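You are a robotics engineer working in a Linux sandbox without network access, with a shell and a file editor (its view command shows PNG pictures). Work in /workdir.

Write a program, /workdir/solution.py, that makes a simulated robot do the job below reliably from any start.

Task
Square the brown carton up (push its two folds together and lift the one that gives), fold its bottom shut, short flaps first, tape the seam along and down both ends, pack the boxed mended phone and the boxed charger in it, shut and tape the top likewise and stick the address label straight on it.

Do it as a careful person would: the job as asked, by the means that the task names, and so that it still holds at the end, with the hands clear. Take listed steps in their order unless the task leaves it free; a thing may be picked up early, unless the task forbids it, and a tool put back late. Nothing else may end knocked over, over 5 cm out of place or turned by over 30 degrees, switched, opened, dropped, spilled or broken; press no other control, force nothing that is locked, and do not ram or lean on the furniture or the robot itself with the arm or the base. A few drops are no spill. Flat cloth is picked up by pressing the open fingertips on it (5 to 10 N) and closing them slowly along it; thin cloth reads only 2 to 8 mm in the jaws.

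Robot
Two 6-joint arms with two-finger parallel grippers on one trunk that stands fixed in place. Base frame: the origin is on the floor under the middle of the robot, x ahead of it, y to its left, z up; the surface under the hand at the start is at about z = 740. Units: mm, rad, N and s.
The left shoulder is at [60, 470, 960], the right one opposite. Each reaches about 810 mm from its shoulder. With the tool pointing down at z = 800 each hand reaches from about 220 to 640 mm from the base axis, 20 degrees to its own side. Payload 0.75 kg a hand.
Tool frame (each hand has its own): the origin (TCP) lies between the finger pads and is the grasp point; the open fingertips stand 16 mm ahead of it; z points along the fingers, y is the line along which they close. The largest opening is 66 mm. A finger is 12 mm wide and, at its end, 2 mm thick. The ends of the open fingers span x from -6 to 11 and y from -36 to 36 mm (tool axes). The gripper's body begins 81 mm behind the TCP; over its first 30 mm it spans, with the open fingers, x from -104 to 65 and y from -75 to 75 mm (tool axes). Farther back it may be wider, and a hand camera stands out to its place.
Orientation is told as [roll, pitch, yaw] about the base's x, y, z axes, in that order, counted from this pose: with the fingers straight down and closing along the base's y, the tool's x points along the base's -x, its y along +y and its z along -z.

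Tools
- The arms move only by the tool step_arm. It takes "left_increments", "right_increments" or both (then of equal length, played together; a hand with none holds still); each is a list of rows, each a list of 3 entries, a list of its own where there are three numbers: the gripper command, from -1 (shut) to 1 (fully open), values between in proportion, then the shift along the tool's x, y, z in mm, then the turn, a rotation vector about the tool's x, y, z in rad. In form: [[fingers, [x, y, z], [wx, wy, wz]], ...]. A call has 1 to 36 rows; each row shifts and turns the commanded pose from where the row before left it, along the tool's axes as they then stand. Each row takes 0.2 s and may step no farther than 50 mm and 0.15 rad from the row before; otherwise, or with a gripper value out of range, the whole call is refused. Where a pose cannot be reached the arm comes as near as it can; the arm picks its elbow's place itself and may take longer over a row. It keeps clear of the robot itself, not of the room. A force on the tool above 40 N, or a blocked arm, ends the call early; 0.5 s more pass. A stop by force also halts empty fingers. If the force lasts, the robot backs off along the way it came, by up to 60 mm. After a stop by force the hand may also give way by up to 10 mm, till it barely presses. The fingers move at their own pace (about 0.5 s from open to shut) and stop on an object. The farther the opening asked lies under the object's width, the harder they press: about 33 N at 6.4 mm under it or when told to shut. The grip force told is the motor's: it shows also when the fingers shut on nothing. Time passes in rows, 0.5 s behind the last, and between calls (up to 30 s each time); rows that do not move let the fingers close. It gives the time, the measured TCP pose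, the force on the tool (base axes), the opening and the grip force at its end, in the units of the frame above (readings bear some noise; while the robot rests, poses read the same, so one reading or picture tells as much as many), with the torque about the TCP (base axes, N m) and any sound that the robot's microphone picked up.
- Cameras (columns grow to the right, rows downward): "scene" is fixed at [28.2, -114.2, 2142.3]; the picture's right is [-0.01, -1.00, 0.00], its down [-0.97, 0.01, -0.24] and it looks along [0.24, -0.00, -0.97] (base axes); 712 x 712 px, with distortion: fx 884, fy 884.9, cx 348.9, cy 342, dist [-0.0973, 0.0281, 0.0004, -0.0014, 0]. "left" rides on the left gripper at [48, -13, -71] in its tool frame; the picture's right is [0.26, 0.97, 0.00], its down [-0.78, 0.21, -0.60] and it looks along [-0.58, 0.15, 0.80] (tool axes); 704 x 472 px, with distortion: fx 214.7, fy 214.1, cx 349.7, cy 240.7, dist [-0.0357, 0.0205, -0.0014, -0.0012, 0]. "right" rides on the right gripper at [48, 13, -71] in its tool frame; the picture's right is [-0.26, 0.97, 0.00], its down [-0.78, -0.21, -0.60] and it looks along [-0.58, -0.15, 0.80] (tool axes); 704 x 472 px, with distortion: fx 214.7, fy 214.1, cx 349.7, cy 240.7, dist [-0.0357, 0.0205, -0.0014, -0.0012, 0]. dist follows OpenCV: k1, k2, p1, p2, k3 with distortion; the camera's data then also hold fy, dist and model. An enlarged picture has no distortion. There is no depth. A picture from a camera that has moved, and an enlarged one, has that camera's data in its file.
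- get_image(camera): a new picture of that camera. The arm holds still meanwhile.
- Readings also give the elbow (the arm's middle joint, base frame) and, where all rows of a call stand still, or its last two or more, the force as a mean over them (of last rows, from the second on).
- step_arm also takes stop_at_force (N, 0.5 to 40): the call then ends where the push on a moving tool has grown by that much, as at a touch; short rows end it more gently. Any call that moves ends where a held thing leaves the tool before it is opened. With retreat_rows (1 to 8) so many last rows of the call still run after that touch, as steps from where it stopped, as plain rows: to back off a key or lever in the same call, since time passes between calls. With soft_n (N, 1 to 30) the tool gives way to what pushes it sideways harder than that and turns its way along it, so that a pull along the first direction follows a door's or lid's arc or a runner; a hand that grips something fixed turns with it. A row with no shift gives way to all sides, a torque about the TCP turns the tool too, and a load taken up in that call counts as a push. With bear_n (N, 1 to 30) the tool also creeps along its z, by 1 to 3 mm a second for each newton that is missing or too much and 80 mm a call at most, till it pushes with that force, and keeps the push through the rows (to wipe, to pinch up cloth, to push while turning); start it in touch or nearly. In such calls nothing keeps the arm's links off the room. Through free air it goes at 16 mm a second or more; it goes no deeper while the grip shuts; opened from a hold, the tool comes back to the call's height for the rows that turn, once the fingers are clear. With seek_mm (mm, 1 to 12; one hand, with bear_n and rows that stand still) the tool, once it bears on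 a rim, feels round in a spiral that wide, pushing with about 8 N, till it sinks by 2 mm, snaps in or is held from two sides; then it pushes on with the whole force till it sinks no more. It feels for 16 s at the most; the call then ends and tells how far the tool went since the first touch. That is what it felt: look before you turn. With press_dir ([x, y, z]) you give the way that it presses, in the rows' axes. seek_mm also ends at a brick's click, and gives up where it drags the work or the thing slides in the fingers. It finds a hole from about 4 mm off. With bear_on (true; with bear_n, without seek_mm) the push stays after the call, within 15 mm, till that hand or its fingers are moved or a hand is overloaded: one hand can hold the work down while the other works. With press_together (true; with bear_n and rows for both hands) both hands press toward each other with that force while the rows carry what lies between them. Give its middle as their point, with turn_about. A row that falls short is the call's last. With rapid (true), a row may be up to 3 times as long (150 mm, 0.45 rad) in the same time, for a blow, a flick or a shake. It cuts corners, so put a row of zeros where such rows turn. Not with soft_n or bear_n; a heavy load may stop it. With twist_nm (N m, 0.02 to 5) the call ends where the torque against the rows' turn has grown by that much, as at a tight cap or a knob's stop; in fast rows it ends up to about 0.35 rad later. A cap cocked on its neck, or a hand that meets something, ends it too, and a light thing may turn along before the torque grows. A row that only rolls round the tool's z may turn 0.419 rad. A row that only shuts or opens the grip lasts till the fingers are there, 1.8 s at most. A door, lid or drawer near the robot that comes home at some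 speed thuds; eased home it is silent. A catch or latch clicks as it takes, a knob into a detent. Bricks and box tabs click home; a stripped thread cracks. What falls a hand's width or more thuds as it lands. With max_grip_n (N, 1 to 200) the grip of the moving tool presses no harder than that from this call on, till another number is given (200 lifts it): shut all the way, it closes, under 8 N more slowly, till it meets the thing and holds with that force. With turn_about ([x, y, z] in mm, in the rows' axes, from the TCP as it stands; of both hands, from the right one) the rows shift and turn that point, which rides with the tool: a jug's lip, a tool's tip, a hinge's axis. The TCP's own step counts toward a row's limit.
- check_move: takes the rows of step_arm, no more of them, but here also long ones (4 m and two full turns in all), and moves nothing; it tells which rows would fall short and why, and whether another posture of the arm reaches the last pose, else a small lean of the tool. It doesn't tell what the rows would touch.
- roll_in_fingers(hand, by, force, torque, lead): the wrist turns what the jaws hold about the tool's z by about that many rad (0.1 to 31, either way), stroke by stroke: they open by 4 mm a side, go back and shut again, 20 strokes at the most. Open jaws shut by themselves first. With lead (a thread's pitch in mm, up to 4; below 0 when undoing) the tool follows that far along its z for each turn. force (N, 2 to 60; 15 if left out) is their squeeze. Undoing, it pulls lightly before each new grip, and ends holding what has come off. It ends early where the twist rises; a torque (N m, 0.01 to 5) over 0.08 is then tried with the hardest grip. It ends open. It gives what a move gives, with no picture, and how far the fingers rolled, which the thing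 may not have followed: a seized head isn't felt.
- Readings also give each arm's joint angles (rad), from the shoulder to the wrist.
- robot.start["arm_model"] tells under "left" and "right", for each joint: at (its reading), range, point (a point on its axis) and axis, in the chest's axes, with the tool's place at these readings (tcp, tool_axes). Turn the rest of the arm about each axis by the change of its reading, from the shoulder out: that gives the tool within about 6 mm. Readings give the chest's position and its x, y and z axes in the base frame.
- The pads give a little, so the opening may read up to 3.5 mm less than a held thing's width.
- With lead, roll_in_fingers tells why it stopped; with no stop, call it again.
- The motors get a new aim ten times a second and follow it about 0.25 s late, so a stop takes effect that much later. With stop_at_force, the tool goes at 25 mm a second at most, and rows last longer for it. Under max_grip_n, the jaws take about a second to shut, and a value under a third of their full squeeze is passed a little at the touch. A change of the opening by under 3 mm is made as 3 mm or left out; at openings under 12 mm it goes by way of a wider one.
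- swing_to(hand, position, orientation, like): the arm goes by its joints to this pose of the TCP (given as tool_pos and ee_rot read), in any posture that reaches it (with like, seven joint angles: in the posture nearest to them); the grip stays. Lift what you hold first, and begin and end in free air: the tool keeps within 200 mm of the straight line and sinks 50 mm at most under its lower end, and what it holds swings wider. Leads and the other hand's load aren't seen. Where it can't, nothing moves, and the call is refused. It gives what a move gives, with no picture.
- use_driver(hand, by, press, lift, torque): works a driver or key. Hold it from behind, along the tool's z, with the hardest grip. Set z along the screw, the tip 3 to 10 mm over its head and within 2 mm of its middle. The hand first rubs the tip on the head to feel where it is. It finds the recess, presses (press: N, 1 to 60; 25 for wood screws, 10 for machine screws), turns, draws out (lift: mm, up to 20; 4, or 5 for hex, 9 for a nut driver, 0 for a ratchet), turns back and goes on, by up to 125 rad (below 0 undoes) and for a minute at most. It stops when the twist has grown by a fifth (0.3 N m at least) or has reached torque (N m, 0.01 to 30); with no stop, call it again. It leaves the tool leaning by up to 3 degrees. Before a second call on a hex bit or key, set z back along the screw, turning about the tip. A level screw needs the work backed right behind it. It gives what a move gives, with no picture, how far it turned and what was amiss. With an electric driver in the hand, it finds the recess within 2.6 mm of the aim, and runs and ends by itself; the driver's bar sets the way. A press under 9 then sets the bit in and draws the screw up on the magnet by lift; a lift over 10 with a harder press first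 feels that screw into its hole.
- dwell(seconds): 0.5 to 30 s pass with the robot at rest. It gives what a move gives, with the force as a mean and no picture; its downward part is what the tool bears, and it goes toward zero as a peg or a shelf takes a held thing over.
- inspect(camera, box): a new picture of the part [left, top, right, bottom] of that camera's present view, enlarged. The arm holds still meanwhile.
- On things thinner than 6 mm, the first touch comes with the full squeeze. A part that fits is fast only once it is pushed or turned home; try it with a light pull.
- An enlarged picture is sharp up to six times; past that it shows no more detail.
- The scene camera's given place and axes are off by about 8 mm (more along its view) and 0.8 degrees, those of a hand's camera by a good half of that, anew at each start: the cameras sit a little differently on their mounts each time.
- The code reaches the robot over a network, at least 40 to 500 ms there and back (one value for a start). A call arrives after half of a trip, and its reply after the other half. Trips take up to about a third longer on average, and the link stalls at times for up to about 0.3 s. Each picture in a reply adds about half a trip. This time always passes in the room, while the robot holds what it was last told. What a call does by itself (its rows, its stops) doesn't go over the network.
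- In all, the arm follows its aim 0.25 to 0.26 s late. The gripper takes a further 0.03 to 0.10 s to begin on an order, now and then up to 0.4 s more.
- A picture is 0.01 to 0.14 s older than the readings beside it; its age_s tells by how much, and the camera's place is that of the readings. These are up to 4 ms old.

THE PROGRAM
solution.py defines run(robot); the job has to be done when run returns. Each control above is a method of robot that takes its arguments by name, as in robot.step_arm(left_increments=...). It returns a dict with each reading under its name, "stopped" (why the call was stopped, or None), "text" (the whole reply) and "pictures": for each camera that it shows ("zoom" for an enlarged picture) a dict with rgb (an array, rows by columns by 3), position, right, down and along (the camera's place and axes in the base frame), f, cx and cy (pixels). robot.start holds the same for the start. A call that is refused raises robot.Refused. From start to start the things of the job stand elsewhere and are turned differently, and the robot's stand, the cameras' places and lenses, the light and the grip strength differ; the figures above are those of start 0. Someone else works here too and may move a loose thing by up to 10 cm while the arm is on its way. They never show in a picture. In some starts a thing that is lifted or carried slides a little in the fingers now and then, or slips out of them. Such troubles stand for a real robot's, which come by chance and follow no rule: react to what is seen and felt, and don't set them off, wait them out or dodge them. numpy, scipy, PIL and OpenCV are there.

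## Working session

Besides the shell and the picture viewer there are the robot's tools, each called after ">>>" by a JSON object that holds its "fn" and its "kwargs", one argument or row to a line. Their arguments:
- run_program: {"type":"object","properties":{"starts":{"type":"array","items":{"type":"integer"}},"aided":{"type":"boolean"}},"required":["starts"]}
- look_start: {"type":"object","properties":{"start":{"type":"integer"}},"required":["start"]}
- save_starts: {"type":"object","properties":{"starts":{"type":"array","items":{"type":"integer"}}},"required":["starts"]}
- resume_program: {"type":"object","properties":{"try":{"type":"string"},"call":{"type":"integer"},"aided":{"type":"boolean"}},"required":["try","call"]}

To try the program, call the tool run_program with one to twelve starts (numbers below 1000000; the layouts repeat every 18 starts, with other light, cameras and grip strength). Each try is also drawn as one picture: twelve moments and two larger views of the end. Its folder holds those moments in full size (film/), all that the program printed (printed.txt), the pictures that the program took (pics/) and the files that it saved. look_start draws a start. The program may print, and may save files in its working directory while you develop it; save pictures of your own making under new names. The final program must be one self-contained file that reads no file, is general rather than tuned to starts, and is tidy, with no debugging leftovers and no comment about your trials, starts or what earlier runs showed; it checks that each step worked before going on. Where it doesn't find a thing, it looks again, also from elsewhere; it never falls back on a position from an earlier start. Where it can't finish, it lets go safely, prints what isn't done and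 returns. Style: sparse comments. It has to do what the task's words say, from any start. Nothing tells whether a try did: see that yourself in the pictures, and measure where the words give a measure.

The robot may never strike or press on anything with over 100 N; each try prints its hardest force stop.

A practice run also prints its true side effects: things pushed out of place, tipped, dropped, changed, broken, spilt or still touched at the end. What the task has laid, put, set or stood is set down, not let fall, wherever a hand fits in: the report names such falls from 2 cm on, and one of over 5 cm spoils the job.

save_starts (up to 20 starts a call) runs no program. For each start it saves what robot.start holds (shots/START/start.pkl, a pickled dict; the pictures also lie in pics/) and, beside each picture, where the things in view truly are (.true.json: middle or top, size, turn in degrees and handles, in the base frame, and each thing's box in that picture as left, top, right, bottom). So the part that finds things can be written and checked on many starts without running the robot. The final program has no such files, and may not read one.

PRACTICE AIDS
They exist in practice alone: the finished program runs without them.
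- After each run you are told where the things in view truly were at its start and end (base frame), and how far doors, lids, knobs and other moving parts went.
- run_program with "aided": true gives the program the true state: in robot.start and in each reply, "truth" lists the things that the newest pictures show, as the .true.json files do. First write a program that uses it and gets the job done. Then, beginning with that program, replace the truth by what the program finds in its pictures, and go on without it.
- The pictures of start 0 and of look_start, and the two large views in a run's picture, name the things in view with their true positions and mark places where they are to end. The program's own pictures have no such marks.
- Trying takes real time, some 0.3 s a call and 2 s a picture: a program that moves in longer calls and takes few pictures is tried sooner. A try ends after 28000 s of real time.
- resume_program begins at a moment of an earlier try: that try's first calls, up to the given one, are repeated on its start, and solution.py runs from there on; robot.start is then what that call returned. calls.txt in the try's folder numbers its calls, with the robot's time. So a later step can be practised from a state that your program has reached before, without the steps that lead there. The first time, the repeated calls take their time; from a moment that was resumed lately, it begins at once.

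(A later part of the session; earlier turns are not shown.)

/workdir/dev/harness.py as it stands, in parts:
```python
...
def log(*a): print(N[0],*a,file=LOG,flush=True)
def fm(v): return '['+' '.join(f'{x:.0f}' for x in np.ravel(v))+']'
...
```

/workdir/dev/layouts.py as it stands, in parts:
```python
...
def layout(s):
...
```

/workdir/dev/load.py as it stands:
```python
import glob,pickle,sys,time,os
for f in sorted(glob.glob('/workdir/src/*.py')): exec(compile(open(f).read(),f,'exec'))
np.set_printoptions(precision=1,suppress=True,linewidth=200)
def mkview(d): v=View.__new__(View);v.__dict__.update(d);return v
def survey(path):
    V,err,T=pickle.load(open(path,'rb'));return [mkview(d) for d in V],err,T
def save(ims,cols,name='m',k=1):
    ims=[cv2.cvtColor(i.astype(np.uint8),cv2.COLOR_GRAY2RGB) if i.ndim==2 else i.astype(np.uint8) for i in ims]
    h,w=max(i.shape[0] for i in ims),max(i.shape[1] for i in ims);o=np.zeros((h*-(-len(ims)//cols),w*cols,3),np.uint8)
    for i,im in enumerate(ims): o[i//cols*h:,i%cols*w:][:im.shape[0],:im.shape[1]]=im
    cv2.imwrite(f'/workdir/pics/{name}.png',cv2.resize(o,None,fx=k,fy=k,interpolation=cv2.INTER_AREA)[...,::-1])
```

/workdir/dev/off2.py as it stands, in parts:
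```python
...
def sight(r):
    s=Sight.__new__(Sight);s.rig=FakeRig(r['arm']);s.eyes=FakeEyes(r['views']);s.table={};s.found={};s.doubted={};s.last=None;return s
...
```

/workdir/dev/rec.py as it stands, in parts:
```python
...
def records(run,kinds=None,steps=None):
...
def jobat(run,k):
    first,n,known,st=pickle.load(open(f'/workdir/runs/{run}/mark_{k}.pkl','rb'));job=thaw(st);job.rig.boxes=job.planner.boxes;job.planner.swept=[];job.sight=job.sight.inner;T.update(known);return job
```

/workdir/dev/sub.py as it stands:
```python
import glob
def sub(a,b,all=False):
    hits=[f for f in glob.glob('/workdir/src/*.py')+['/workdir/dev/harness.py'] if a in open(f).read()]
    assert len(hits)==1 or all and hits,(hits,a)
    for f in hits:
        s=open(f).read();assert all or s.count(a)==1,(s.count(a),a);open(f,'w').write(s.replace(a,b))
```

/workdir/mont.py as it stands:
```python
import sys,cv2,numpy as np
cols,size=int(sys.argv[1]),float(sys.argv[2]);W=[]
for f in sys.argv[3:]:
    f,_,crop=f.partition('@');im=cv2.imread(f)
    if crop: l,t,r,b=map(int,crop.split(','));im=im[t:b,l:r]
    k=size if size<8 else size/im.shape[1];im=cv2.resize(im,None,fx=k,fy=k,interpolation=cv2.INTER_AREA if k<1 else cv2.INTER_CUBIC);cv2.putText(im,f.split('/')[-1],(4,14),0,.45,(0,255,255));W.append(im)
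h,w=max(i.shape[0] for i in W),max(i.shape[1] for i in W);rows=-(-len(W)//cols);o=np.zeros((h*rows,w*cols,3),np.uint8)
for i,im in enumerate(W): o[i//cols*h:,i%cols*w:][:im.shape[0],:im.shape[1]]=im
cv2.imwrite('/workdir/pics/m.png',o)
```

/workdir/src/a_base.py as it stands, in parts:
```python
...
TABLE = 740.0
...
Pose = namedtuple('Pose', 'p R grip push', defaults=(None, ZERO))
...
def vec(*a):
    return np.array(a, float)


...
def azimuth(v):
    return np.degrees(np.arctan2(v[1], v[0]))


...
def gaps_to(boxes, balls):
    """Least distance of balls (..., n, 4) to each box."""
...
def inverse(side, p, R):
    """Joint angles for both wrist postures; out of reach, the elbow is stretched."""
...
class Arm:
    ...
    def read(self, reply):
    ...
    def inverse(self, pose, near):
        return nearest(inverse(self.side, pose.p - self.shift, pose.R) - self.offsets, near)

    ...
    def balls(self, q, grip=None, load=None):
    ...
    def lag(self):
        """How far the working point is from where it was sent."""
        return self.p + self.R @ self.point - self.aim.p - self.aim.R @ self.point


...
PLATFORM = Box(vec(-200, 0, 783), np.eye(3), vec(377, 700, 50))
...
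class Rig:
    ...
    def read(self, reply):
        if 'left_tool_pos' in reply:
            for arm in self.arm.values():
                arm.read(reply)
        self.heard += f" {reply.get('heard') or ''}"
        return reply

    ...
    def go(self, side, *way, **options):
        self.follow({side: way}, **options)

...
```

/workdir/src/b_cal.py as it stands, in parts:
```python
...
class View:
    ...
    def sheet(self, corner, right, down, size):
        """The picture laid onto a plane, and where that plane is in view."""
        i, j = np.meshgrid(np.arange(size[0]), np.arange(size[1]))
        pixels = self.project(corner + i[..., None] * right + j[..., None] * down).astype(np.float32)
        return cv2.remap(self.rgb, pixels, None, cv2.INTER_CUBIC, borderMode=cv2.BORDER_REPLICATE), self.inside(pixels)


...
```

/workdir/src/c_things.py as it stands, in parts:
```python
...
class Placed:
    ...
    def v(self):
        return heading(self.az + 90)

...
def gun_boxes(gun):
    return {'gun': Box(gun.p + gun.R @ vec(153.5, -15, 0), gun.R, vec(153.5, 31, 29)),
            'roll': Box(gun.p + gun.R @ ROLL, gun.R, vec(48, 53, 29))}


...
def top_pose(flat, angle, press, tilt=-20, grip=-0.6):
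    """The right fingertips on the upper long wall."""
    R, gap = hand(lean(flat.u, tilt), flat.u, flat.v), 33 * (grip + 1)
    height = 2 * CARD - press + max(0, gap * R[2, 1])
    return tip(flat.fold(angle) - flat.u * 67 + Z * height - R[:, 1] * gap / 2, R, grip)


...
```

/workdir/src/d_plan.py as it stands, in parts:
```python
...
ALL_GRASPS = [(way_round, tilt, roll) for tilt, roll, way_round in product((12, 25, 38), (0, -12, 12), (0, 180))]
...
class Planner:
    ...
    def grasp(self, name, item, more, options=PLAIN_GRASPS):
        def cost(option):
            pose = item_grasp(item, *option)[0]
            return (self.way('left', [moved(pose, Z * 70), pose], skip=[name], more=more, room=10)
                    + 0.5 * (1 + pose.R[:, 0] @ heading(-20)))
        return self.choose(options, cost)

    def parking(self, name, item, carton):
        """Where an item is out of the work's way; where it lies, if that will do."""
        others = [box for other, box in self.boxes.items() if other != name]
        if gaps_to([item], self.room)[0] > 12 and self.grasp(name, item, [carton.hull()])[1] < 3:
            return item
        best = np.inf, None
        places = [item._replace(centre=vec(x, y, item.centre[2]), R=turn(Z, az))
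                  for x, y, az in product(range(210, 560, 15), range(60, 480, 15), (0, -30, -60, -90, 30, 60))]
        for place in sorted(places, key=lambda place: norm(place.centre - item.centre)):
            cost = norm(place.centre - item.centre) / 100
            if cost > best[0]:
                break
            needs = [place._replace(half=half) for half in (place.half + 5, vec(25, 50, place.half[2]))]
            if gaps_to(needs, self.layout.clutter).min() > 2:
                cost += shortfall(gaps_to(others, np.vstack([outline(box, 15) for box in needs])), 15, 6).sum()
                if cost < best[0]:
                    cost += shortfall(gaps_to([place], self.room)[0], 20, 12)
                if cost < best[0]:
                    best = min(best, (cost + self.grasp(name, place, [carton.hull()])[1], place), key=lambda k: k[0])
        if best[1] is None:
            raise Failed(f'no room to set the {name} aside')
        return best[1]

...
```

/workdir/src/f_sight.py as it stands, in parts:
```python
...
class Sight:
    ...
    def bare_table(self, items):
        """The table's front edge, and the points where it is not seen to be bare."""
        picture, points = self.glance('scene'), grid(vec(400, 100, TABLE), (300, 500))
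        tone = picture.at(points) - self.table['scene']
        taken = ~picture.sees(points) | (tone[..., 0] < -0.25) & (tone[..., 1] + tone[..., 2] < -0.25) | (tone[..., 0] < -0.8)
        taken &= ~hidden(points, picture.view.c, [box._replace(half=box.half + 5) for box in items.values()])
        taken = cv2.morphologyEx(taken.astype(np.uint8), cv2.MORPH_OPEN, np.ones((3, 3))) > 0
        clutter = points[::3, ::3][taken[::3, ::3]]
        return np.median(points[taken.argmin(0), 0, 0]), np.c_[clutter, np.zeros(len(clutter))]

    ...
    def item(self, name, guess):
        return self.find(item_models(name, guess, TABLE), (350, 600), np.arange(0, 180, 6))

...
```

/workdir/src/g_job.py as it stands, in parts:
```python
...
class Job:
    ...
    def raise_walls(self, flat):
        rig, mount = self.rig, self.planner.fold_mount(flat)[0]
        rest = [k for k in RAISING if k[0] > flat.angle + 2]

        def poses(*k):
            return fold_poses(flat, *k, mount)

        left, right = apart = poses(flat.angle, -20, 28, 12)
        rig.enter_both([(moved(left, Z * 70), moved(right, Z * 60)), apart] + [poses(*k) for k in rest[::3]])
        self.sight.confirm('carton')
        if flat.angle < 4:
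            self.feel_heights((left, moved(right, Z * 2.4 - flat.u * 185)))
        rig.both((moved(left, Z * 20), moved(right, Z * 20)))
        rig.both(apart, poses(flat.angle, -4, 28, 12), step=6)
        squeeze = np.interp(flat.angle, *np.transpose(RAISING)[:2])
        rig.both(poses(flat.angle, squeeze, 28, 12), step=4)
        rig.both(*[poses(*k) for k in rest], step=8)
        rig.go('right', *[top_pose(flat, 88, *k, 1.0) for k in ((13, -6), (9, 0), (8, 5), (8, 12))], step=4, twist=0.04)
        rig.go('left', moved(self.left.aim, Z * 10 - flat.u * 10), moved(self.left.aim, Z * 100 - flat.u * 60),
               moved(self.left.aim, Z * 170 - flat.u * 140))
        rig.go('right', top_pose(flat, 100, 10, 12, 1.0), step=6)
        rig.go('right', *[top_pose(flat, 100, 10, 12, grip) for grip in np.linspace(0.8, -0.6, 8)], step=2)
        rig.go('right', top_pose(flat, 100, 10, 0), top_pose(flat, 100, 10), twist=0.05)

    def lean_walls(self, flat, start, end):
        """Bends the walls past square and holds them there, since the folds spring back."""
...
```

View /workdir/runs/087_start8/film.png

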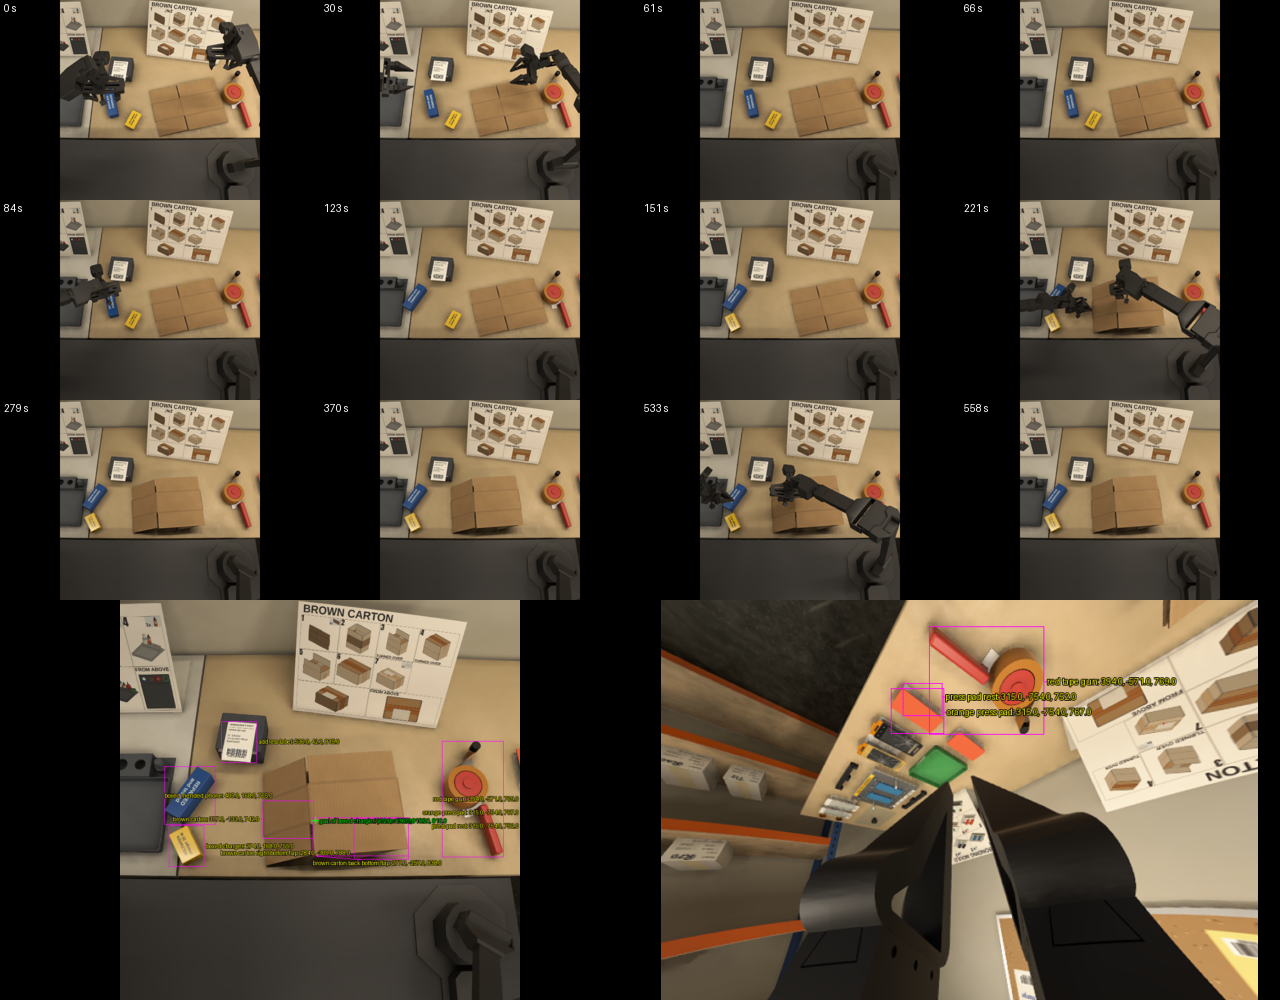

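```bash
cd /workdir && for r in runs/08[1347]_start*; do [ -f $r/log.txt ] || continue; echo -n "$r: "; python3 - $r <<'E'
import sys,re
L=open(sys.argv[1]+'/log.txt').read().split('\n')
o=[]
for i,l in enumerate(L):
    if re.match(r'\d+ step 5 .* l\[\d+ -?\d+ 75\d\].*r\[\d+ -?\d+ 7[67]\d\].*g6[56]',l) and L[i+1].split()[1:3]==['step','1']:
        o.append('feel '+' '.join(re.findall(r'e\[[^\]]*\]',l)))
    if re.match(r'\d+ step 13 t\d+ r\[\d+ -?\d+ 9[12]\d\].*g6[456]',l): o.append('top '+re.findall(r'e\[[^\]]*\]',l)[0])
print(o[:4])
E
done; cd dev; python3 - <<'E'
import sys
from rec import *
j=jobat('087_start6',1)
print(j.places, j.planner.layout.front)
print(j.spots)
E
```

```text
runs/081_start1: ['feel e[3 -2 7] e[-2 -1 3]', 'top e[4 1 10]']
runs/081_start13: ['feel e[2 -1 8] e[-2 -1 5]', 'top e[3 0 8]']
runs/081_start14: ['feel e[2 -2 9] e[-2 -2 2]', 'top e[4 0 12]']
runs/081_start15: ['feel e[1 -2 4] e[-1 0 5]', 'top e[3 0 7]']
runs/081_start16: []
runs/081_start7: ['feel e[2 -4 9] e[-1 -0 4]', 'top e[5 0 11]']
runs/084_start12: ['feel e[1 -1 4] e[-2 -1 6]', 'top e[3 -0 6]']
runs/084_start14: ['feel e[2 -3 10] e[-2 -2 1]', 'top e[4 1 13]']
runs/084_start15: ['feel e[1 -1 5] e[-1 -0 5]', 'top e[4 0 7]']
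runs/084_start16: ['feel e[2 -2 6] e[-1 -1 5]', 'top e[3 3 11]']
runs/084_start2: ['feel e[3 -2 6] e[-3 1 6]', 'top e[3 -1 8]']
runs/084_start4: ['feel e[2 -4 7] e[-2 -1 7]', 'top e[3 0 7]']
runs/087_start0: ['feel e[2 -2 9] e[-3 -2 2]', 'feel e[3 -2 5] e[-0 0 5]', 'top e[5 1 11]']
runs/087_start10: ['feel e[2 -2 9] e[-1 -0 3]', 'top e[4 2 12]']
runs/087_start17: ['feel e[1 -1 6] e[-1 -1 3]', 'top e[5 -0 10]']
runs/087_start3: ['feel e[1 -1 6] e[-1 -0 4]', 'top e[3 -1 7]']
runs/087_start5: ['feel e[1 -1 7] e[-2 -2 5]', 'top e[4 0 9]']
runs/087_start6: []
runs/087_start8: ['feel e[0 -2 3] e[-3 -1 8]', 'top e[0 0 1]', 'top e[2 -1 2]', 'top e[0 -1 1]']
{'charger': Box(centre=array([420., 165., 755.]), R=array([[ 0.9,  0.5,  0. ],
       [-0.5,  0.9,  0. ],
       [ 0. ,  0. ,  1. ]]), half=array([42.5, 25. , 15. ])), 'phone': Box(centre=array([285., 180., 765.]), R=array([[ 0.9, -0.5,  0. ],
       [ 0.5,  0.9,  0. ],
       [ 0. ,  0. ,  1. ]]), half=array([70. , 22.5, 25. ]))} 200.0
Spots(flat=Lying(x=355, y=np.int64(-140), az=-90, angle=2), stood=Standing(x=350, y=np.int64(-110), az=-90, level=916.5, shorts=(0, 0), longs=(0, 0), skew=0), bottom=Standing(x=375, y=np.int64(-150), az=2, level=916.5, shorts=(0, 0), longs=(0, 0), skew=0), taped=Standing(x=375, y=np.int64(-150), az=2, level=916.5, shorts=(90, 90), longs=(90, 90), skew=0), flipped=Standing(x=380, y=np.int64(-150), az=7.5, level=842.5, shorts=(0, 0), longs=(0, 0), skew=0), pack=Standing(x=320, y=np.int64(-30), az=-92.5, level=842.5, shorts=(0, 0), longs=(-20, -20), skew=0), top=Standing(x=385, y=np.int64(-160), az=-1.5, level=842.5, shorts=(0, 0), longs=(0, 0), skew=0))
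```

```bash
cd /workdir && python3 mont.py 2 0.9 runs/087_start6/pics/073_left.png runs/087_start6/pics/084_zoom.png runs/087_start6/pics/059_scene.png runs/087_start6/pics/103_left.png
```

```text
(no output)
```

View /workdir/pics/m.png

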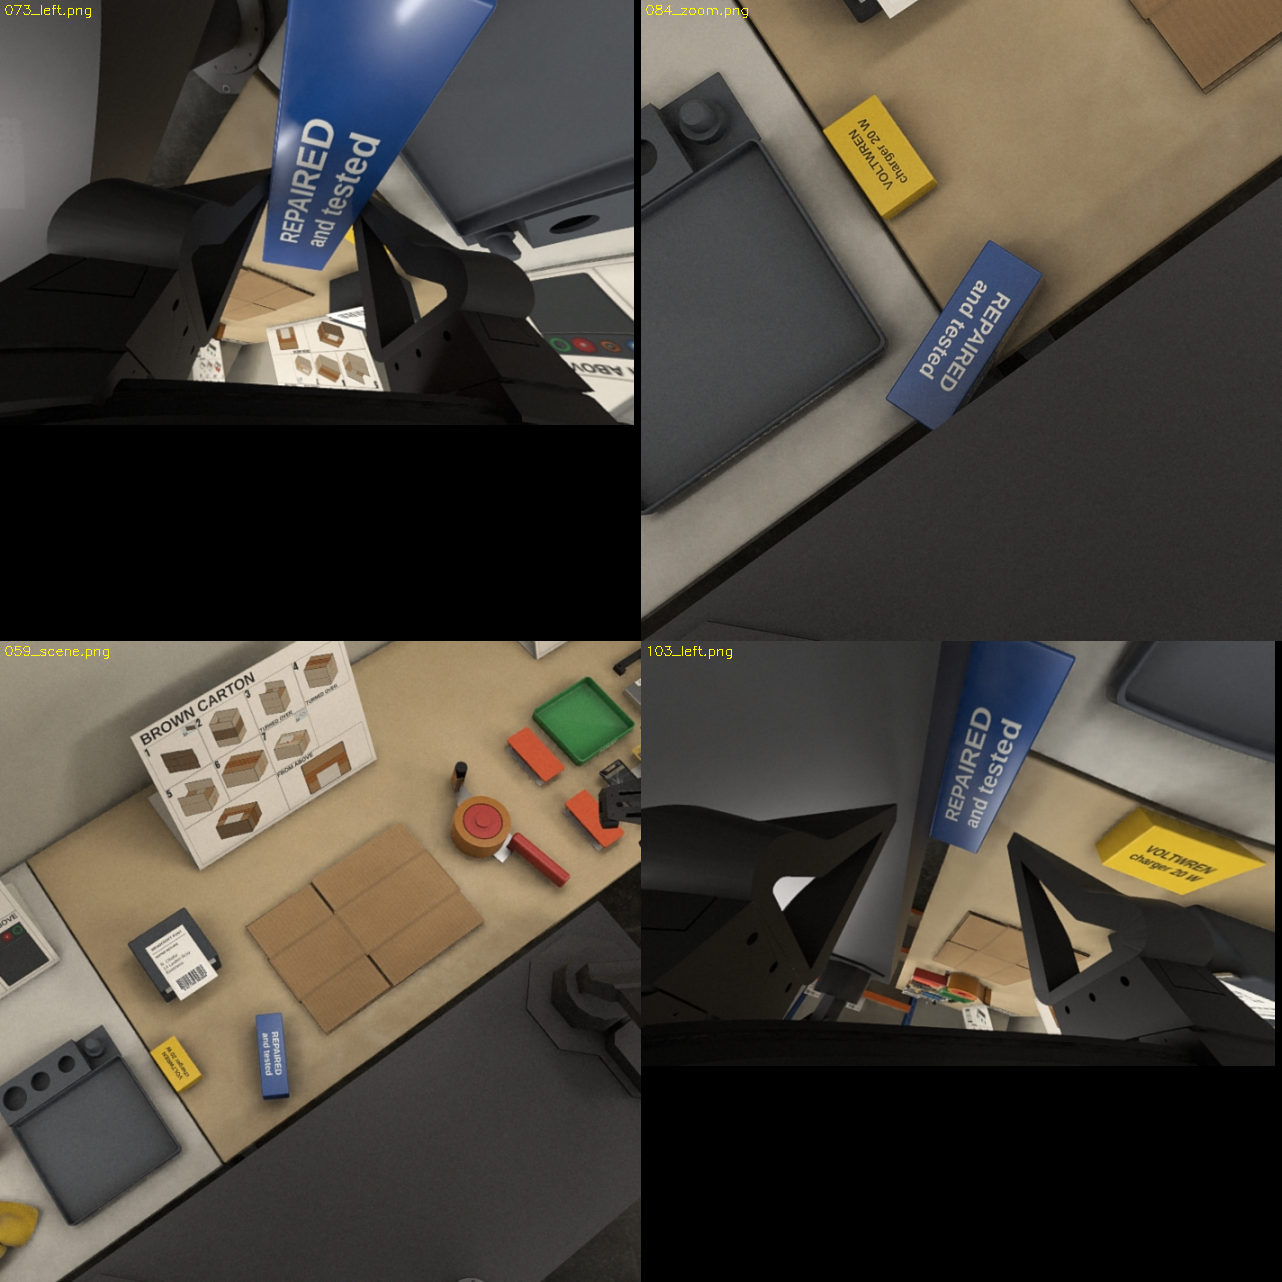

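```bash
cd /workdir && for r in runs/08[1347]_start*; do [ -f $r/log.txt ] || continue; echo -n "$r: "; python3 - $r <<'E'
import sys,re
L=open(sys.argv[1]+'/log.txt').read().split('\n')
o=[]
for i,l in enumerate(L):
    if re.match(r'\d+ step 5 .* l\[\d+ -?\d+ 75\d\].*r\[\d+ -?\d+ 7[67]\d\].*g6[56]',l) and L[i+1].split()[1:3]==['step','1']:
        o.append('feel '+' '.join(x.split()[-1][:-1] for x in re.findall(r'e\[[^\]]*\]',l)))
h=[l for l in L if 'held_gun' in l]
it=[l for l in L if 'held_item' in l]
print(o[:2], h[0][13:-5] if h else '', [re.findall(r'\[[^\]]*\]',l)[0] for l in it[:1]])
E
done; cd dev; cat rec.py off2.py
```

```text
runs/081_start1: ['feel 7 3'] gun [-1 0 -2 0 -0 0] sc0.66 true[-3 3 -4 0 1 1] roller err[-2 -1 2] ['[-4 0 -1]']
runs/081_start13: ['feel 8 5'] gun [1 0 3 0 -2 0] sc0.63 true[0 4 -1 -0 -1 0] roller err[-3 4 -0] ['[-1 0 -3]']
runs/081_start14: ['feel 9 2'] gun [-4 0 0 0 -1 1] sc0.69 true[-7 -1 0 -0 -0 0] roller err[-2 -1 3] ['[-0 0 -6]']
runs/081_start15: ['feel 4 5'] gun [-3 0 2 0 -0 1] sc0.64 true[-2 3 1 -0 1 -1] roller err[-7 -2 -1] ['[-2 0 -2]']
runs/081_start16: []  ['[3 0 -1]']
runs/081_start7: ['feel 9 4'] gun [-0 0 -2 0 -1 0] sc0.65 true[-4 -1 -7 -0 -0 0] roller err[1 3 3] ['[-1 0 -3]']
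runs/084_start12: ['feel 4 6'] gun [-1 0 2 0 0 0] sc0.62 true[-2 3 2 -0 1 -0] roller err[-5 -2 0] ['[1 0 -0]']
runs/084_start14: ['feel 10 1'] gun [-4 0 -1 0 -1 1] sc0.67 true[-8 -1 -1 -0 -0 0] roller err[-1 -2 4] ['[1 0 -7]']
runs/084_start15: ['feel 5 5'] gun [-0 0 3 0 -0 0] sc0.63 true[-0 2 2 0 1 1] roller err[-3 -2 -0] ['[-3 0 -2]']
runs/084_start16: ['feel 6 5'] gun [-2 0 3 0 1 1] sc0.65 true[0 -1 -3 0 1 1] roller err[3 4 -2] ['[3 0 -1]']
runs/084_start2: ['feel 6 6'] gun [-1 0 1 0 1 0] sc0.67 true[-3 4 -6 0 2 1] roller err[-2 4 1] ['[-1 0 -1]']
runs/084_start4: ['feel 7 7'] gun [-1 0 2 0 -0 0] sc0.60 true[2 -2 -5 -0 -0 0] roller err[4 7 -2] ['[-1 0 1]']
runs/087_start0: ['feel 9 2', 'feel 5 5'] gun [-1 0 -2 0 -0 0] sc0.68 true[-3 -7 -6 0 0 1] roller err[7 1 3] ['[-3 -0 -2]']
runs/087_start10: ['feel 9 3'] gun [-4 0 1 0 -1 0] sc0.65 true[-5 -2 3 -0 -1 1] roller err[2 -3 2] ['[-2 0 -4]']
runs/087_start17: ['feel 6 3'] gun [-2 0 -0 0 -0 1] sc0.65 true[-1 -2 0 -0 1 -1] roller err[-3 -2 -0] ['[-1 0 -1]']
runs/087_start3: ['feel 6 4'] gun [-2 0 2 0 -1 -0] sc0.68 true[0 -2 -2 0 -0 -0] roller err[2 3 -2] ['[-1 0 -2]']
runs/087_start5: ['feel 7 5'] gun [-1 0 2 0 -0 0] sc0.66 true[-1 -1 2 0 0 0] roller err[1 -3 1] ['[-1 -0 -1]']
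runs/087_start6: []  ['[-0 0 -3]']
runs/087_start8: ['feel 3 8']  ['[-2 -0 2]']
exec(open('/workdir/dev/load.py').read())
OFFLINE=True;_k=(Rig.call,Rig.play,Eyes.view,run)
exec(open('/workdir/dev/harness.py').read())
Rig.call,Rig.play,Eyes.view,run=_k
def records(run,kinds=None,steps=None):
    d=glob.glob(f'/workdir/runs/{run}')[0];out=[]
    import json
    files=[(int(os.path.basename(f).split('_')[0]),f[:-4]+'png',json.load(open(f))) for f in glob.glob(d+'/pics/*.json') if 'true' not in f];files.sort(key=lambda k:k[0]);last=[0]
    def find(v):
        c=[(n,f) for n,f,j in files if n>last[0] and norm(vec(*j['position'])-v.told[0])<.06 and abs(j['f']-v.f[0])<.06 and abs(j['cx']-.5-v.middle[0])<.06 and abs(j['cy']-.5-v.middle[1])<.06]
        last[0]=c[0][0];return c[0][1]
    for i,f in enumerate(pickle.load(open(d+'/record.pkl','rb'))):
        r=thaw(f);r['i']=i;r['run']=os.path.basename(d)
        for v in r['views']: v.path=find(v)
        if kinds and f[0]['kind'] not in kinds or steps is not None and f[0]['step'] not in steps: continue
        for v in r['views']: v.rgb=cv2.imread(v.path)[...,::-1].copy()
        out.append(r)
    return out
RUNS=['064_start1','064_start7']+[f'065_start{k}' for k in (0,2,4,5,6,8,10)]
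def draw(pic,shape,k=1,col=(0,255,255),im=None,length=12):
    if im is None: im=cv2.resize(pic.view.rgb,None,fx=k,fy=k,interpolation=cv2.INTER_CUBIC)
    i,t=pic.pieces(shape,length)
    for p in pic.view.project(on_lines(segments(shape),i,t[:,2:7:4])): cv2.line(im,*[tuple(((q+.5)*k*16-8).astype(int)) for q in p],col,1,cv2.LINE_AA,4)
    return im
def model(c):
    if isinstance(c,Lying): return lying_shape,list(c),(6,6,2,4)
    return (lambda *x:standing_shape(c.level,*x)),[c.x,c.y,c.az,c.skew,*c.shorts,*c.longs],(6,6,2,2,6,6,6,6)
def jobat(run,k):
    first,n,known,st=pickle.load(open(f'/workdir/runs/{run}/mark_{k}.pkl','rb'));job=thaw(st);job.rig.boxes=job.planner.boxes;job.planner.swept=[];job.sight=job.sight.inner;T.update(known);return job
exec(open('rec.py').read())
def crop(v,centre,half,n=712):
    reach=min(half*v.f[0]/norm(centre-v.c),v.size.min()/2-1);m=np.clip(v.project(centre),reach,v.size-reach);d=unit(np.r_[(m-v.middle)/v.f,1])
    w=View.__new__(View);w.__dict__.update(v.__dict__);k=n/2/reach;w.f=v.f*k;w.middle=(v.middle-m)*k+n/2;w.size=vec(n,n)
    w.rgb=cv2.warpAffine(v.rgb,np.array([[k,0,n/2-m[0]*k],[0,k,n/2-m[1]*k]]),(n,n),flags=cv2.INTER_CUBIC);return w
class FakeEyes:
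    def __init__(s,views): s.views=views;s.n=0
    def calibrate(s): pass
    def picture(s,camera):
        c=[v for v in s.views if v.camera==camera]
        return min(c,key=lambda v:v.f[0]) if camera=='scene' else c[-1]
    def zoom(s,centre,half,whole=None):
        s.n+=1;c=[v for v in s.views if v.camera=='scene' and v.inside(v.project(centre+vec((1,1,0),(1,-1,0),(-1,1,0),(-1,-1,0))*half*.55)).all()]
        v=max(c,key=lambda v:v.f[0]) if c else s.picture('scene');return crop(v,centre,half)
class FakeRig:
    def __init__(s,arm): s.arm,s.boxes,s.hull=arm,{'platform':PLATFORM},TABLE_TOP
    def park(s,*a): pass
    def enter(s,*a): print('  [elsewhere]',end='');raise Failed()
def sight(r):
    s=Sight.__new__(Sight);s.rig=FakeRig(r['arm']);s.eyes=FakeEyes(r['views']);s.table={};s.found={};s.doubted={};s.last=None;return s
SC=[]
_f=fitted
def fitted(m,p,x=None,**o):
    f=_f(m,p,x,**o);SC.append((m,p,f));return f
```

```bash
cd /workdir/dev && cat > cl.py <<'E'
exec(open('off2.py').read())
ims=[]
for run in sys.argv[1:]:
    r=records(run,['survey'])[0];L=r['result'];v=[v for v in r['views'] if v.camera=='scene' and v.f[0]<1200][-1]
    s=sight(r);s.eyes.picture=lambda c:v;s.rig.boxes=dict(L.boxes,**L.items,**gun_boxes(L.gun));front,cl=s.bare_table(L.items)
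    im,_=v.sheet(vec(720,620,TABLE),vec(0,-1.6,0),vec(-1.6,0,0),(400,380))
    for p in cl: cv2.circle(im,(int((620-p[1])/1.6),int((720-p[0])/1.6)),1,(255,0,0),-1)
    cv2.putText(im,run+f' {front:.0f}',(5,15),0,.5,(0,255,0));ims.append(im)
while len(ims)%3: ims.append(ims[0]*0)
cv2.imwrite('/workdir/pics/m.png',np.vstack([np.hstack(ims[i:i+3]) for i in range(0,len(ims),3)])[...,::-1])
E
python3 cl.py 087_start6 087_start8 087_start0 087_start3 087_start10 087_start17 084_start14 084_start15 084_start16
```

```text
(no output)
```

View /workdir/pics/m.png

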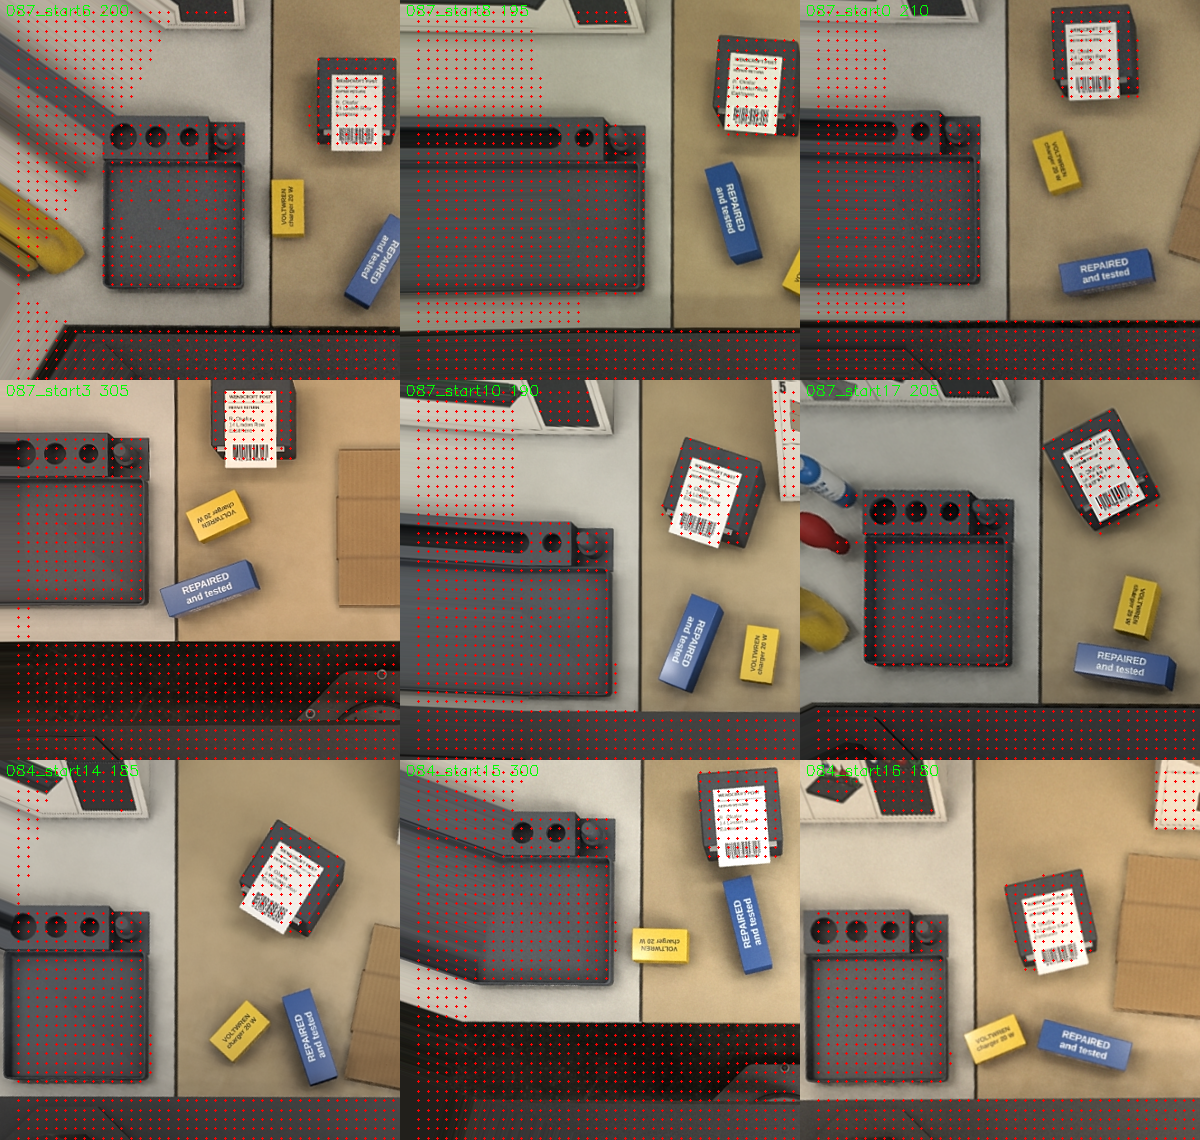

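```bash
cd /workdir/dev && cat > t1.py <<'E'
exec(open('off2.py').read())
j=jobat('087_start6',1);P=j.planner
for r in records('087_start6',['confirm','item']):
    if r['kind']=='item': item=r['result'];continue
    a=r['arm']['left'];lag={3:22}.get(r['i'],65)
    print(r['i'],fm(item.centre),azimuth(item.R[:,0]).round(),fm(a.p),np.round(a.R,2).tolist())
    for dz in (70-lag,70):
        q=a.inverse(Pose(a.p-Z*dz,a.R),a.q);b=a.balls(q,1.0);g=[gaps_to([PLATFORM],k[None])[0] for k in b];k=np.argmin(g);print('  dz',dz,'gap',round(min(g),1),k,fm(b[k]))
    P.boxes['phone']=item
    print('  ',[(o,round(P.grasp('phone',item,[],[o])[1],1)) for o in ALL_GRASPS])
E
python3 t1.py; grep -n -i "short\|keeps clear\|robot itself" ../runs/087_start6/calls.txt | head -5; sed -n '86,90p' ../runs/087_start6/calls.txt | cut -c1-300
```

```text
2 [296 16 765] 150.0 [303 15 855] [[-0.85, 0.49, 0.18], [0.49, 0.87, -0.09], [-0.2, 0.01, -0.98]]
  dz 5 gap 87.9 3 [271 -20 899 27]
  dz 70 gap 49.5 13 [252 43 859 30]
   [((0, 12, 0), np.float64(1.0)), ((180, 12, 0), np.float64(0.0)), ((0, 12, -12), np.float64(1.0)), ((180, 12, -12), np.float64(0.0)), ((0, 12, 12), np.float64(1.2)), ((180, 12, 12), np.float64(0.0)), ((0, 25, 0), np.float64(3.4)), ((180, 25, 0), np.float64(0.1)), ((0, 25, -12), np.float64(28.5)), ((180, 25, -12), np.float64(0.0)), ((0, 25, 12), np.float64(1.2)), ((180, 25, 12), np.float64(0.1)), ((0, 38, 0), np.float64(30.1)), ((180, 38, 0), np.float64(0.1)), ((0, 38, -12), np.float64(30.8)), ((180, 38, -12), np.float64(0.1)), ((0, 38, 12), np.float64(31.1)), ((180, 38, 12), np.float64(0.1))]
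6 [224 181 762] -68.0 [229 175 853] [[-0.41, 0.91, -0.11], [0.89, 0.36, -0.27], [-0.21, -0.21, -0.96]]
  dz 5 gap 17.1 0 [197 159 846 7]
  dz 70 gap -9.1 3 [193 171 841 27]
   [((0, 12, 0), np.float64(18.0)), ((180, 12, 0), np.float64(24.5)), ((0, 12, -12), np.float64(5.4)), ((180, 12, -12), np.float64(30.5)), ((0, 12, 12), np.float64(32.3)), ((180, 12, 12), np.float64(4.7)), ((0, 25, 0), np.float64(24.4)), ((180, 25, 0), np.float64(21.4)), ((0, 25, -12), np.float64(10.6)), ((180, 25, -12), np.float64(23.9)), ((0, 25, 12), np.float64(38.8)), ((180, 25, 12), np.float64(3.7)), ((0, 38, 0), np.float64(30.3)), ((180, 38, 0), np.float64(18.3)), ((0, 38, -12), np.float64(17.1)), ((180, 38, -12), np.float64(18.2)), ((0, 38, 12), np.float64(44.1)), ((180, 38, 12), np.float64(3.1))]
8 [201 170 762] 91.0 [204 163 854] [[-0.06, 0.98, -0.2], [0.98, 0.02, -0.21], [-0.2, -0.21, -0.96]]
  dz 5 gap 6.5 0 [169 160 846 7]
  dz 70 gap -28.3 2 [168 167 817 19]
   [((0, 12, 0), np.float64(35.6)), ((180, 12, 0), np.float64(35.1)), ((0, 12, -12), np.float64(47.4)), ((180, 12, -12), np.float64(22.7)), ((0, 12, 12), np.float64(23.2)), ((180, 12, 12), np.float64(46.9)), ((0, 25, 0), np.float64(36.5)), ((180, 25, 0), np.float64(35.3)), ((0, 25, -12), np.float64(46.1)), ((180, 25, -12), np.float64(23.7)), ((0, 25, 12), np.float64(23.6)), ((180, 25, 12), np.float64(60.1)), ((0, 38, 0), np.float64(40.4)), ((180, 38, 0), np.float64(37.9)), ((0, 38, -12), np.float64(56.4)), ((180, 38, -12), np.float64(26.0)), ((0, 38, 12), np.float64(26.3)), ((180, 38, 12), np.float64(56.1))]
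10 [201 170 762] 91.0 [203 163 854] [[-0.06, 0.98, -0.2], [0.98, 0.02, -0.21], [-0.2, -0.21, -0.96]]
  dz 5 gap 6.7 0 [168 161 847 7]
  dz 70 gap -28.9 2 [167 168 817 19]
   [((0, 12, 0), np.float64(35.6)), ((180, 12, 0), np.float64(35.0)), ((0, 12, -12), np.float64(47.4)), ((180, 12, -12), np.float64(22.7)), ((0, 12, 12), np.float64(23.2)), ((180, 12, 12), np.float64(46.9)), ((0, 25, 0), np.float64(36.5)), ((180, 25, 0), np.float64(35.3)), ((0, 25, -12), np.float64(46.0)), ((180, 25, -12), np.float64(23.7)), ((0, 25, 12), np.float64(23.6)), ((180, 25, 12), np.float64(60.1)), ((0, 38, 0), np.float64(40.4)), ((180, 38, 0), np.float64(37.9)), ((0, 38, -12), np.float64(56.4)), ((180, 38, -12), np.float64(26.0)), ((0, 38, 12), np.float64(26.3)), ((180, 38, 12), np.float64(56.1))]
86 140.8 s get_image
87 141.8 s step_arm
88 144.2 s step_arm
89 146.5 s step_arm
90 151.6 s step_arm
```

```bash
cd /workdir && python3 - <<'E'
import sys;sys.path.insert(0,'dev')
from sub import sub
sub("""        clutter = points[::3, ::3][taken[::3, ::3]]
""","""        kept = cv2.erode(taken.astype(np.uint8), np.ones((3, 3))) == 0
        kept[::3, ::3] = True
        clutter = points[taken & kept]
""")
sub("(place.half + 5, vec(25, 50, place.half[2]))","(place.half + 7, vec(25, 50, place.half[2]))")
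sub("""        rig.go('right', *[top_pose(flat, 88, *k, 1.0) for k in ((13, -6), (9, 0), (8, 5), (8, 12))], step=4, twist=0.04)
""","""        rig.go('right', *[top_pose(flat, 88, *k, 1.0) for k in ((13, -6), (9, 0), (8, 5), (8, 12))], step=4, twist=0.04)
        for _ in range(3):
            error = 9 - self.right.lag()[2]
            if abs(error) < 2.5:
                break
            self.right.shift += Z * error
            rig.go('right', self.right.aim)
""")
E
awk '/STEP 18/,/STEP 19/' runs/087_start10/log.txt | cut -c1-170;  awk '/STEP 18/,/STEP 19/' runs/087_start5/log.txt | cut -c1-170 | tail -26; ls runs/087_start10/pics | tail -12
```

```text
590 ==== STEP 18 stick the label on
591 SEE carton S(367,-134,5) z842 s[90 90] l[90 90] k-2.6 sc0.61 err[4 -2 -0] true k-2.5 0.2s
592 SEE label [491 118 815] -18 sc0.78 err[6 -1 0 -0] 0.0s
593 SEE label_at -18.1 0.2s
594 step 1 t1138 l[229 566 1141] e[-1 -0 -1] F[-1 2 0] Ty-0.07 g32.9  
595 step 13 t1141 l[432 294 908] e[-1 1 -1] F[1 -1 3] Ty0.06 g32.9  
597 step 5 t1144 l[405 168 873] e[0 1 -0] F[2 -1 2] Ty0.09 g32.9  
599 SEE confirm label[78] 0.0s
600 step 4 t1147 l[415 159 820] e[-0 -0 1] F[-2 1 4] Ty0.09 g32.9  
601 step 4 t1148 l[439 140 819] e[0 -1 0] F[-3 2 3] Ty-0.11 g32.9  
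602 step 1 t1150 l[440 140 821] e[1 -1 2] F[-9 7 10] Ty-0.25 g1.1  
603 step 9 t1152 l[426 151 847] e[-1 2 -2] F[3 -2 -5] Ty-0.04 g0.0  
604 step 6 t1154 l[411 163 888] e[-0 1 -1] F[2 -2 -5] Ty-0.14 g0.0  
605 step 2 t1155 l[411 162 949] e[-0 0 -0] F[0 2 -5] Ty-0.04 g0.0  
606 step 15 t1159 l[308 -109 969] e[-1 0 2] F[-1 9 0] Ty-0.02 g0.0  
608 SEE confirm carton[58] 0.1s
609 SEE held_label [-1.   0.1 -1.1] 0.3s
610 step 2 t1161 l[308 -110 933] e[-1 -1 0] F[1 -1 1] Ty0.02 g0.0  
611 step 13 t1164 l[308 -113 861] e[-1 -3 3] F[-1 4 2] Ty-0.03 g0.0  
612 step 1 t1165 r[218 -575 1140] e[-0 1 -2] F[-1 -0 -1] Ty-0.05 g25.9  
613 step 21 t1170 r[406 -108 916] e[1 1 1] F[-4 -4 0] Ty0.10 g25.9  
615 step 3 t1172 r[405 -109 869] e[-0 0 -0] F[1 1 2] Ty0.12 g25.9  
616 step 2 t1173 r[405 -109 868] e[-0 0 3] F[1 -1 18] Ty0.34 g26.2  
617 step 1 t1174 l[308 -110 859] e[-0 -1 -1] F[2 -8 -4] Ty0.03 g13.0  
618 dwel 0 t1176 l[309 -110 861] e[-0 -1 -0] F[1 -10 -2] Ty0.04 g13.0 r[405 -109 868] e[-0 1 3] F[1 1 17] Ty0.31 g26.2  
619 step 8 t1178 l[278 -101 869] e[3 2 1] F[3 -8 -3] Ty0.07 g13.0  
620 step 3 t1179 l[235 -95 921] e[-1 0 -2] F[1 -8 -2] Ty0.01 g13.0  
621 step 2 t1180 r[407 -109 884] e[2 0 -1] F[0 0 -3] Ty-0.13 g25.9  
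622 step 3 t1181 r[365 -112 868] e[-0 0 -1] F[-0 -1 6] Ty0.05 g25.9  
623 step 2 t1182 r[365 -112 868] e[-0 0 3] F[-1 -2 15] Ty0.03 g25.9  
624 step 2 t1183 r[365 -113 884] e[-0 -1 -1] F[1 0 -3] Ty-0.11 g25.9  
625 step 3 t1184 r[326 -117 868] e[0 -1 -1] F[-0 -1 4] Ty0.05 g25.9  
626 step 2 t1185 r[326 -117 867] e[0 -1 2] F[-0 -4 17] Ty-0.11 g25.7  
627 step 2 t1186 r[325 -116 924] e[-1 -0 -1] F[0 0 -2] Ty-0.07 g25.9  
628 step 11 t1189 l[232 236 1072] e[-0 -0 -0] F[1 -5 -1] Ty0.00 g13.0  
629 step 13 t1192 l[404 340 1305] e[-0 -1 1] F[1 -2 -2] Ty0.00 g13.0  
631 step 19 t1198 l[231 567 1143] e[0 -0 1] F[1 0 -2] Ty-0.13 g13.0  
633 step 22 t1204 r[219 -577 1142] e[-0 -1 -0] F[3 -1 3] Ty-0.12 g25.9  
635 SEE carton S(367,-133,5) z842 s[90 90] l[90 90] k-2.5 sc0.57 err[4 -1 -0] true k-2.5 0.2s
636 SEE label_at 5.9 0.2s
636 DONE S(367,-133,5) z842 s[90 90] l[90 90] k-2.5
636 ==== STEP 19 put the tape gun back
645 SEE held_label [ 4.6 -0.2 -0.8] 0.3s
646 step 2 t1218 l[334 -127 933] e[1 1 0] F[-0 -2 2] Ty0.03 g0.3  
647 step 13 t1222 l[334 -129 861] e[1 -1 3] F[-1 5 3] Ty-0.01 g0.3  
648 step 1 t1223 r[221 -573 1138] e[-1 1 -2] F[-1 1 -1] Ty-0.03 g26.7  
649 step 21 t1227 r[429 -131 916] e[-0 0 1] F[-6 -4 -1] Ty0.10 g26.7  
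651 step 2 t1229 r[430 -131 869] e[-0 0 0] F[1 1 2] Ty0.11 g26.7  
652 step 2 t1230 r[428 -132 865] e[-1 -0 -0] F[-3 -2 9] Ty-0.16 g26.7  
653 step 1 t1231 l[334 -128 860] e[1 -1 -1] F[2 -10 -4] Ty-0.02 g13.3  
654 dwel 0 t1233 l[334 -128 860] e[1 -1 -1] F[2 -9 -3] Ty0.03 g13.3 r[428 -131 864] e[-2 0 -1] F[-4 -2 10] Ty-0.18 g26.7  
655 step 8 t1235 l[299 -119 866] e[0 1 -2] F[1 -11 -3] Ty0.15 g13.3  
656 step 3 t1236 l[260 -109 920] e[-0 1 -2] F[1 -10 -3] Ty0.03 g13.3  
657 step 2 t1237 r[429 -132 885] e[-0 -0 -0] F[-0 0 -4] Ty-0.11 g26.7  
658 step 3 t1239 r[390 -133 868] e[-0 0 -1] F[2 1 3] Ty0.10 g26.7  
659 step 2 t1240 r[389 -134 864] e[-1 -0 -1] F[1 -0 14] Ty0.06 g26.1  
660 step 2 t1241 r[388 -133 885] e[-1 0 0] F[-1 0 -3] Ty-0.09 g26.7  
661 step 3 t1242 r[350 -135 869] e[-0 0 0] F[2 1 2] Ty0.13 g26.7  
662 step 2 t1243 r[349 -135 864] e[-1 -1 -1] F[-0 -0 10] Ty-0.12 g26.4  
663 step 2 t1244 r[350 -135 924] e[-0 0 -1] F[0 -1 -3] Ty-0.07 g26.7  
664 step 11 t1247 l[244 231 1073] e[1 -0 1] F[2 -5 1] Ty-0.07 g13.3  
665 step 13 t1250 l[409 343 1307] e[-1 1 1] F[-0 -1 -2] Ty0.03 g13.3  
667 step 20 t1256 l[226 572 1143] e[0 -0 1] F[1 -0 -4] Ty-0.17 g13.3  
669 step 21 t1261 r[221 -573 1141] e[0 0 1] F[2 -0 3] Ty-0.16 g26.7  
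671 SEE carton S(390,-157,3) z842 s[90 90] l[90 90] k-2.1 sc0.58 err[3 -2 -0] true k-1.8 0.2s
672 SEE label_at 3.0 0.2s
672 DONE S(390,-157,3) z842 s[90 90] l[90 90] k-2.1
672 ==== STEP 19 put the tape gun back
652_zoom.json
652_zoom.png
661_zoom.json
661_zoom.png
662_zoom.json
662_zoom.png
689_zoom.json
689_zoom.png
690_zoom.json
690_zoom.png
691_zoom.json
691_zoom.png
```

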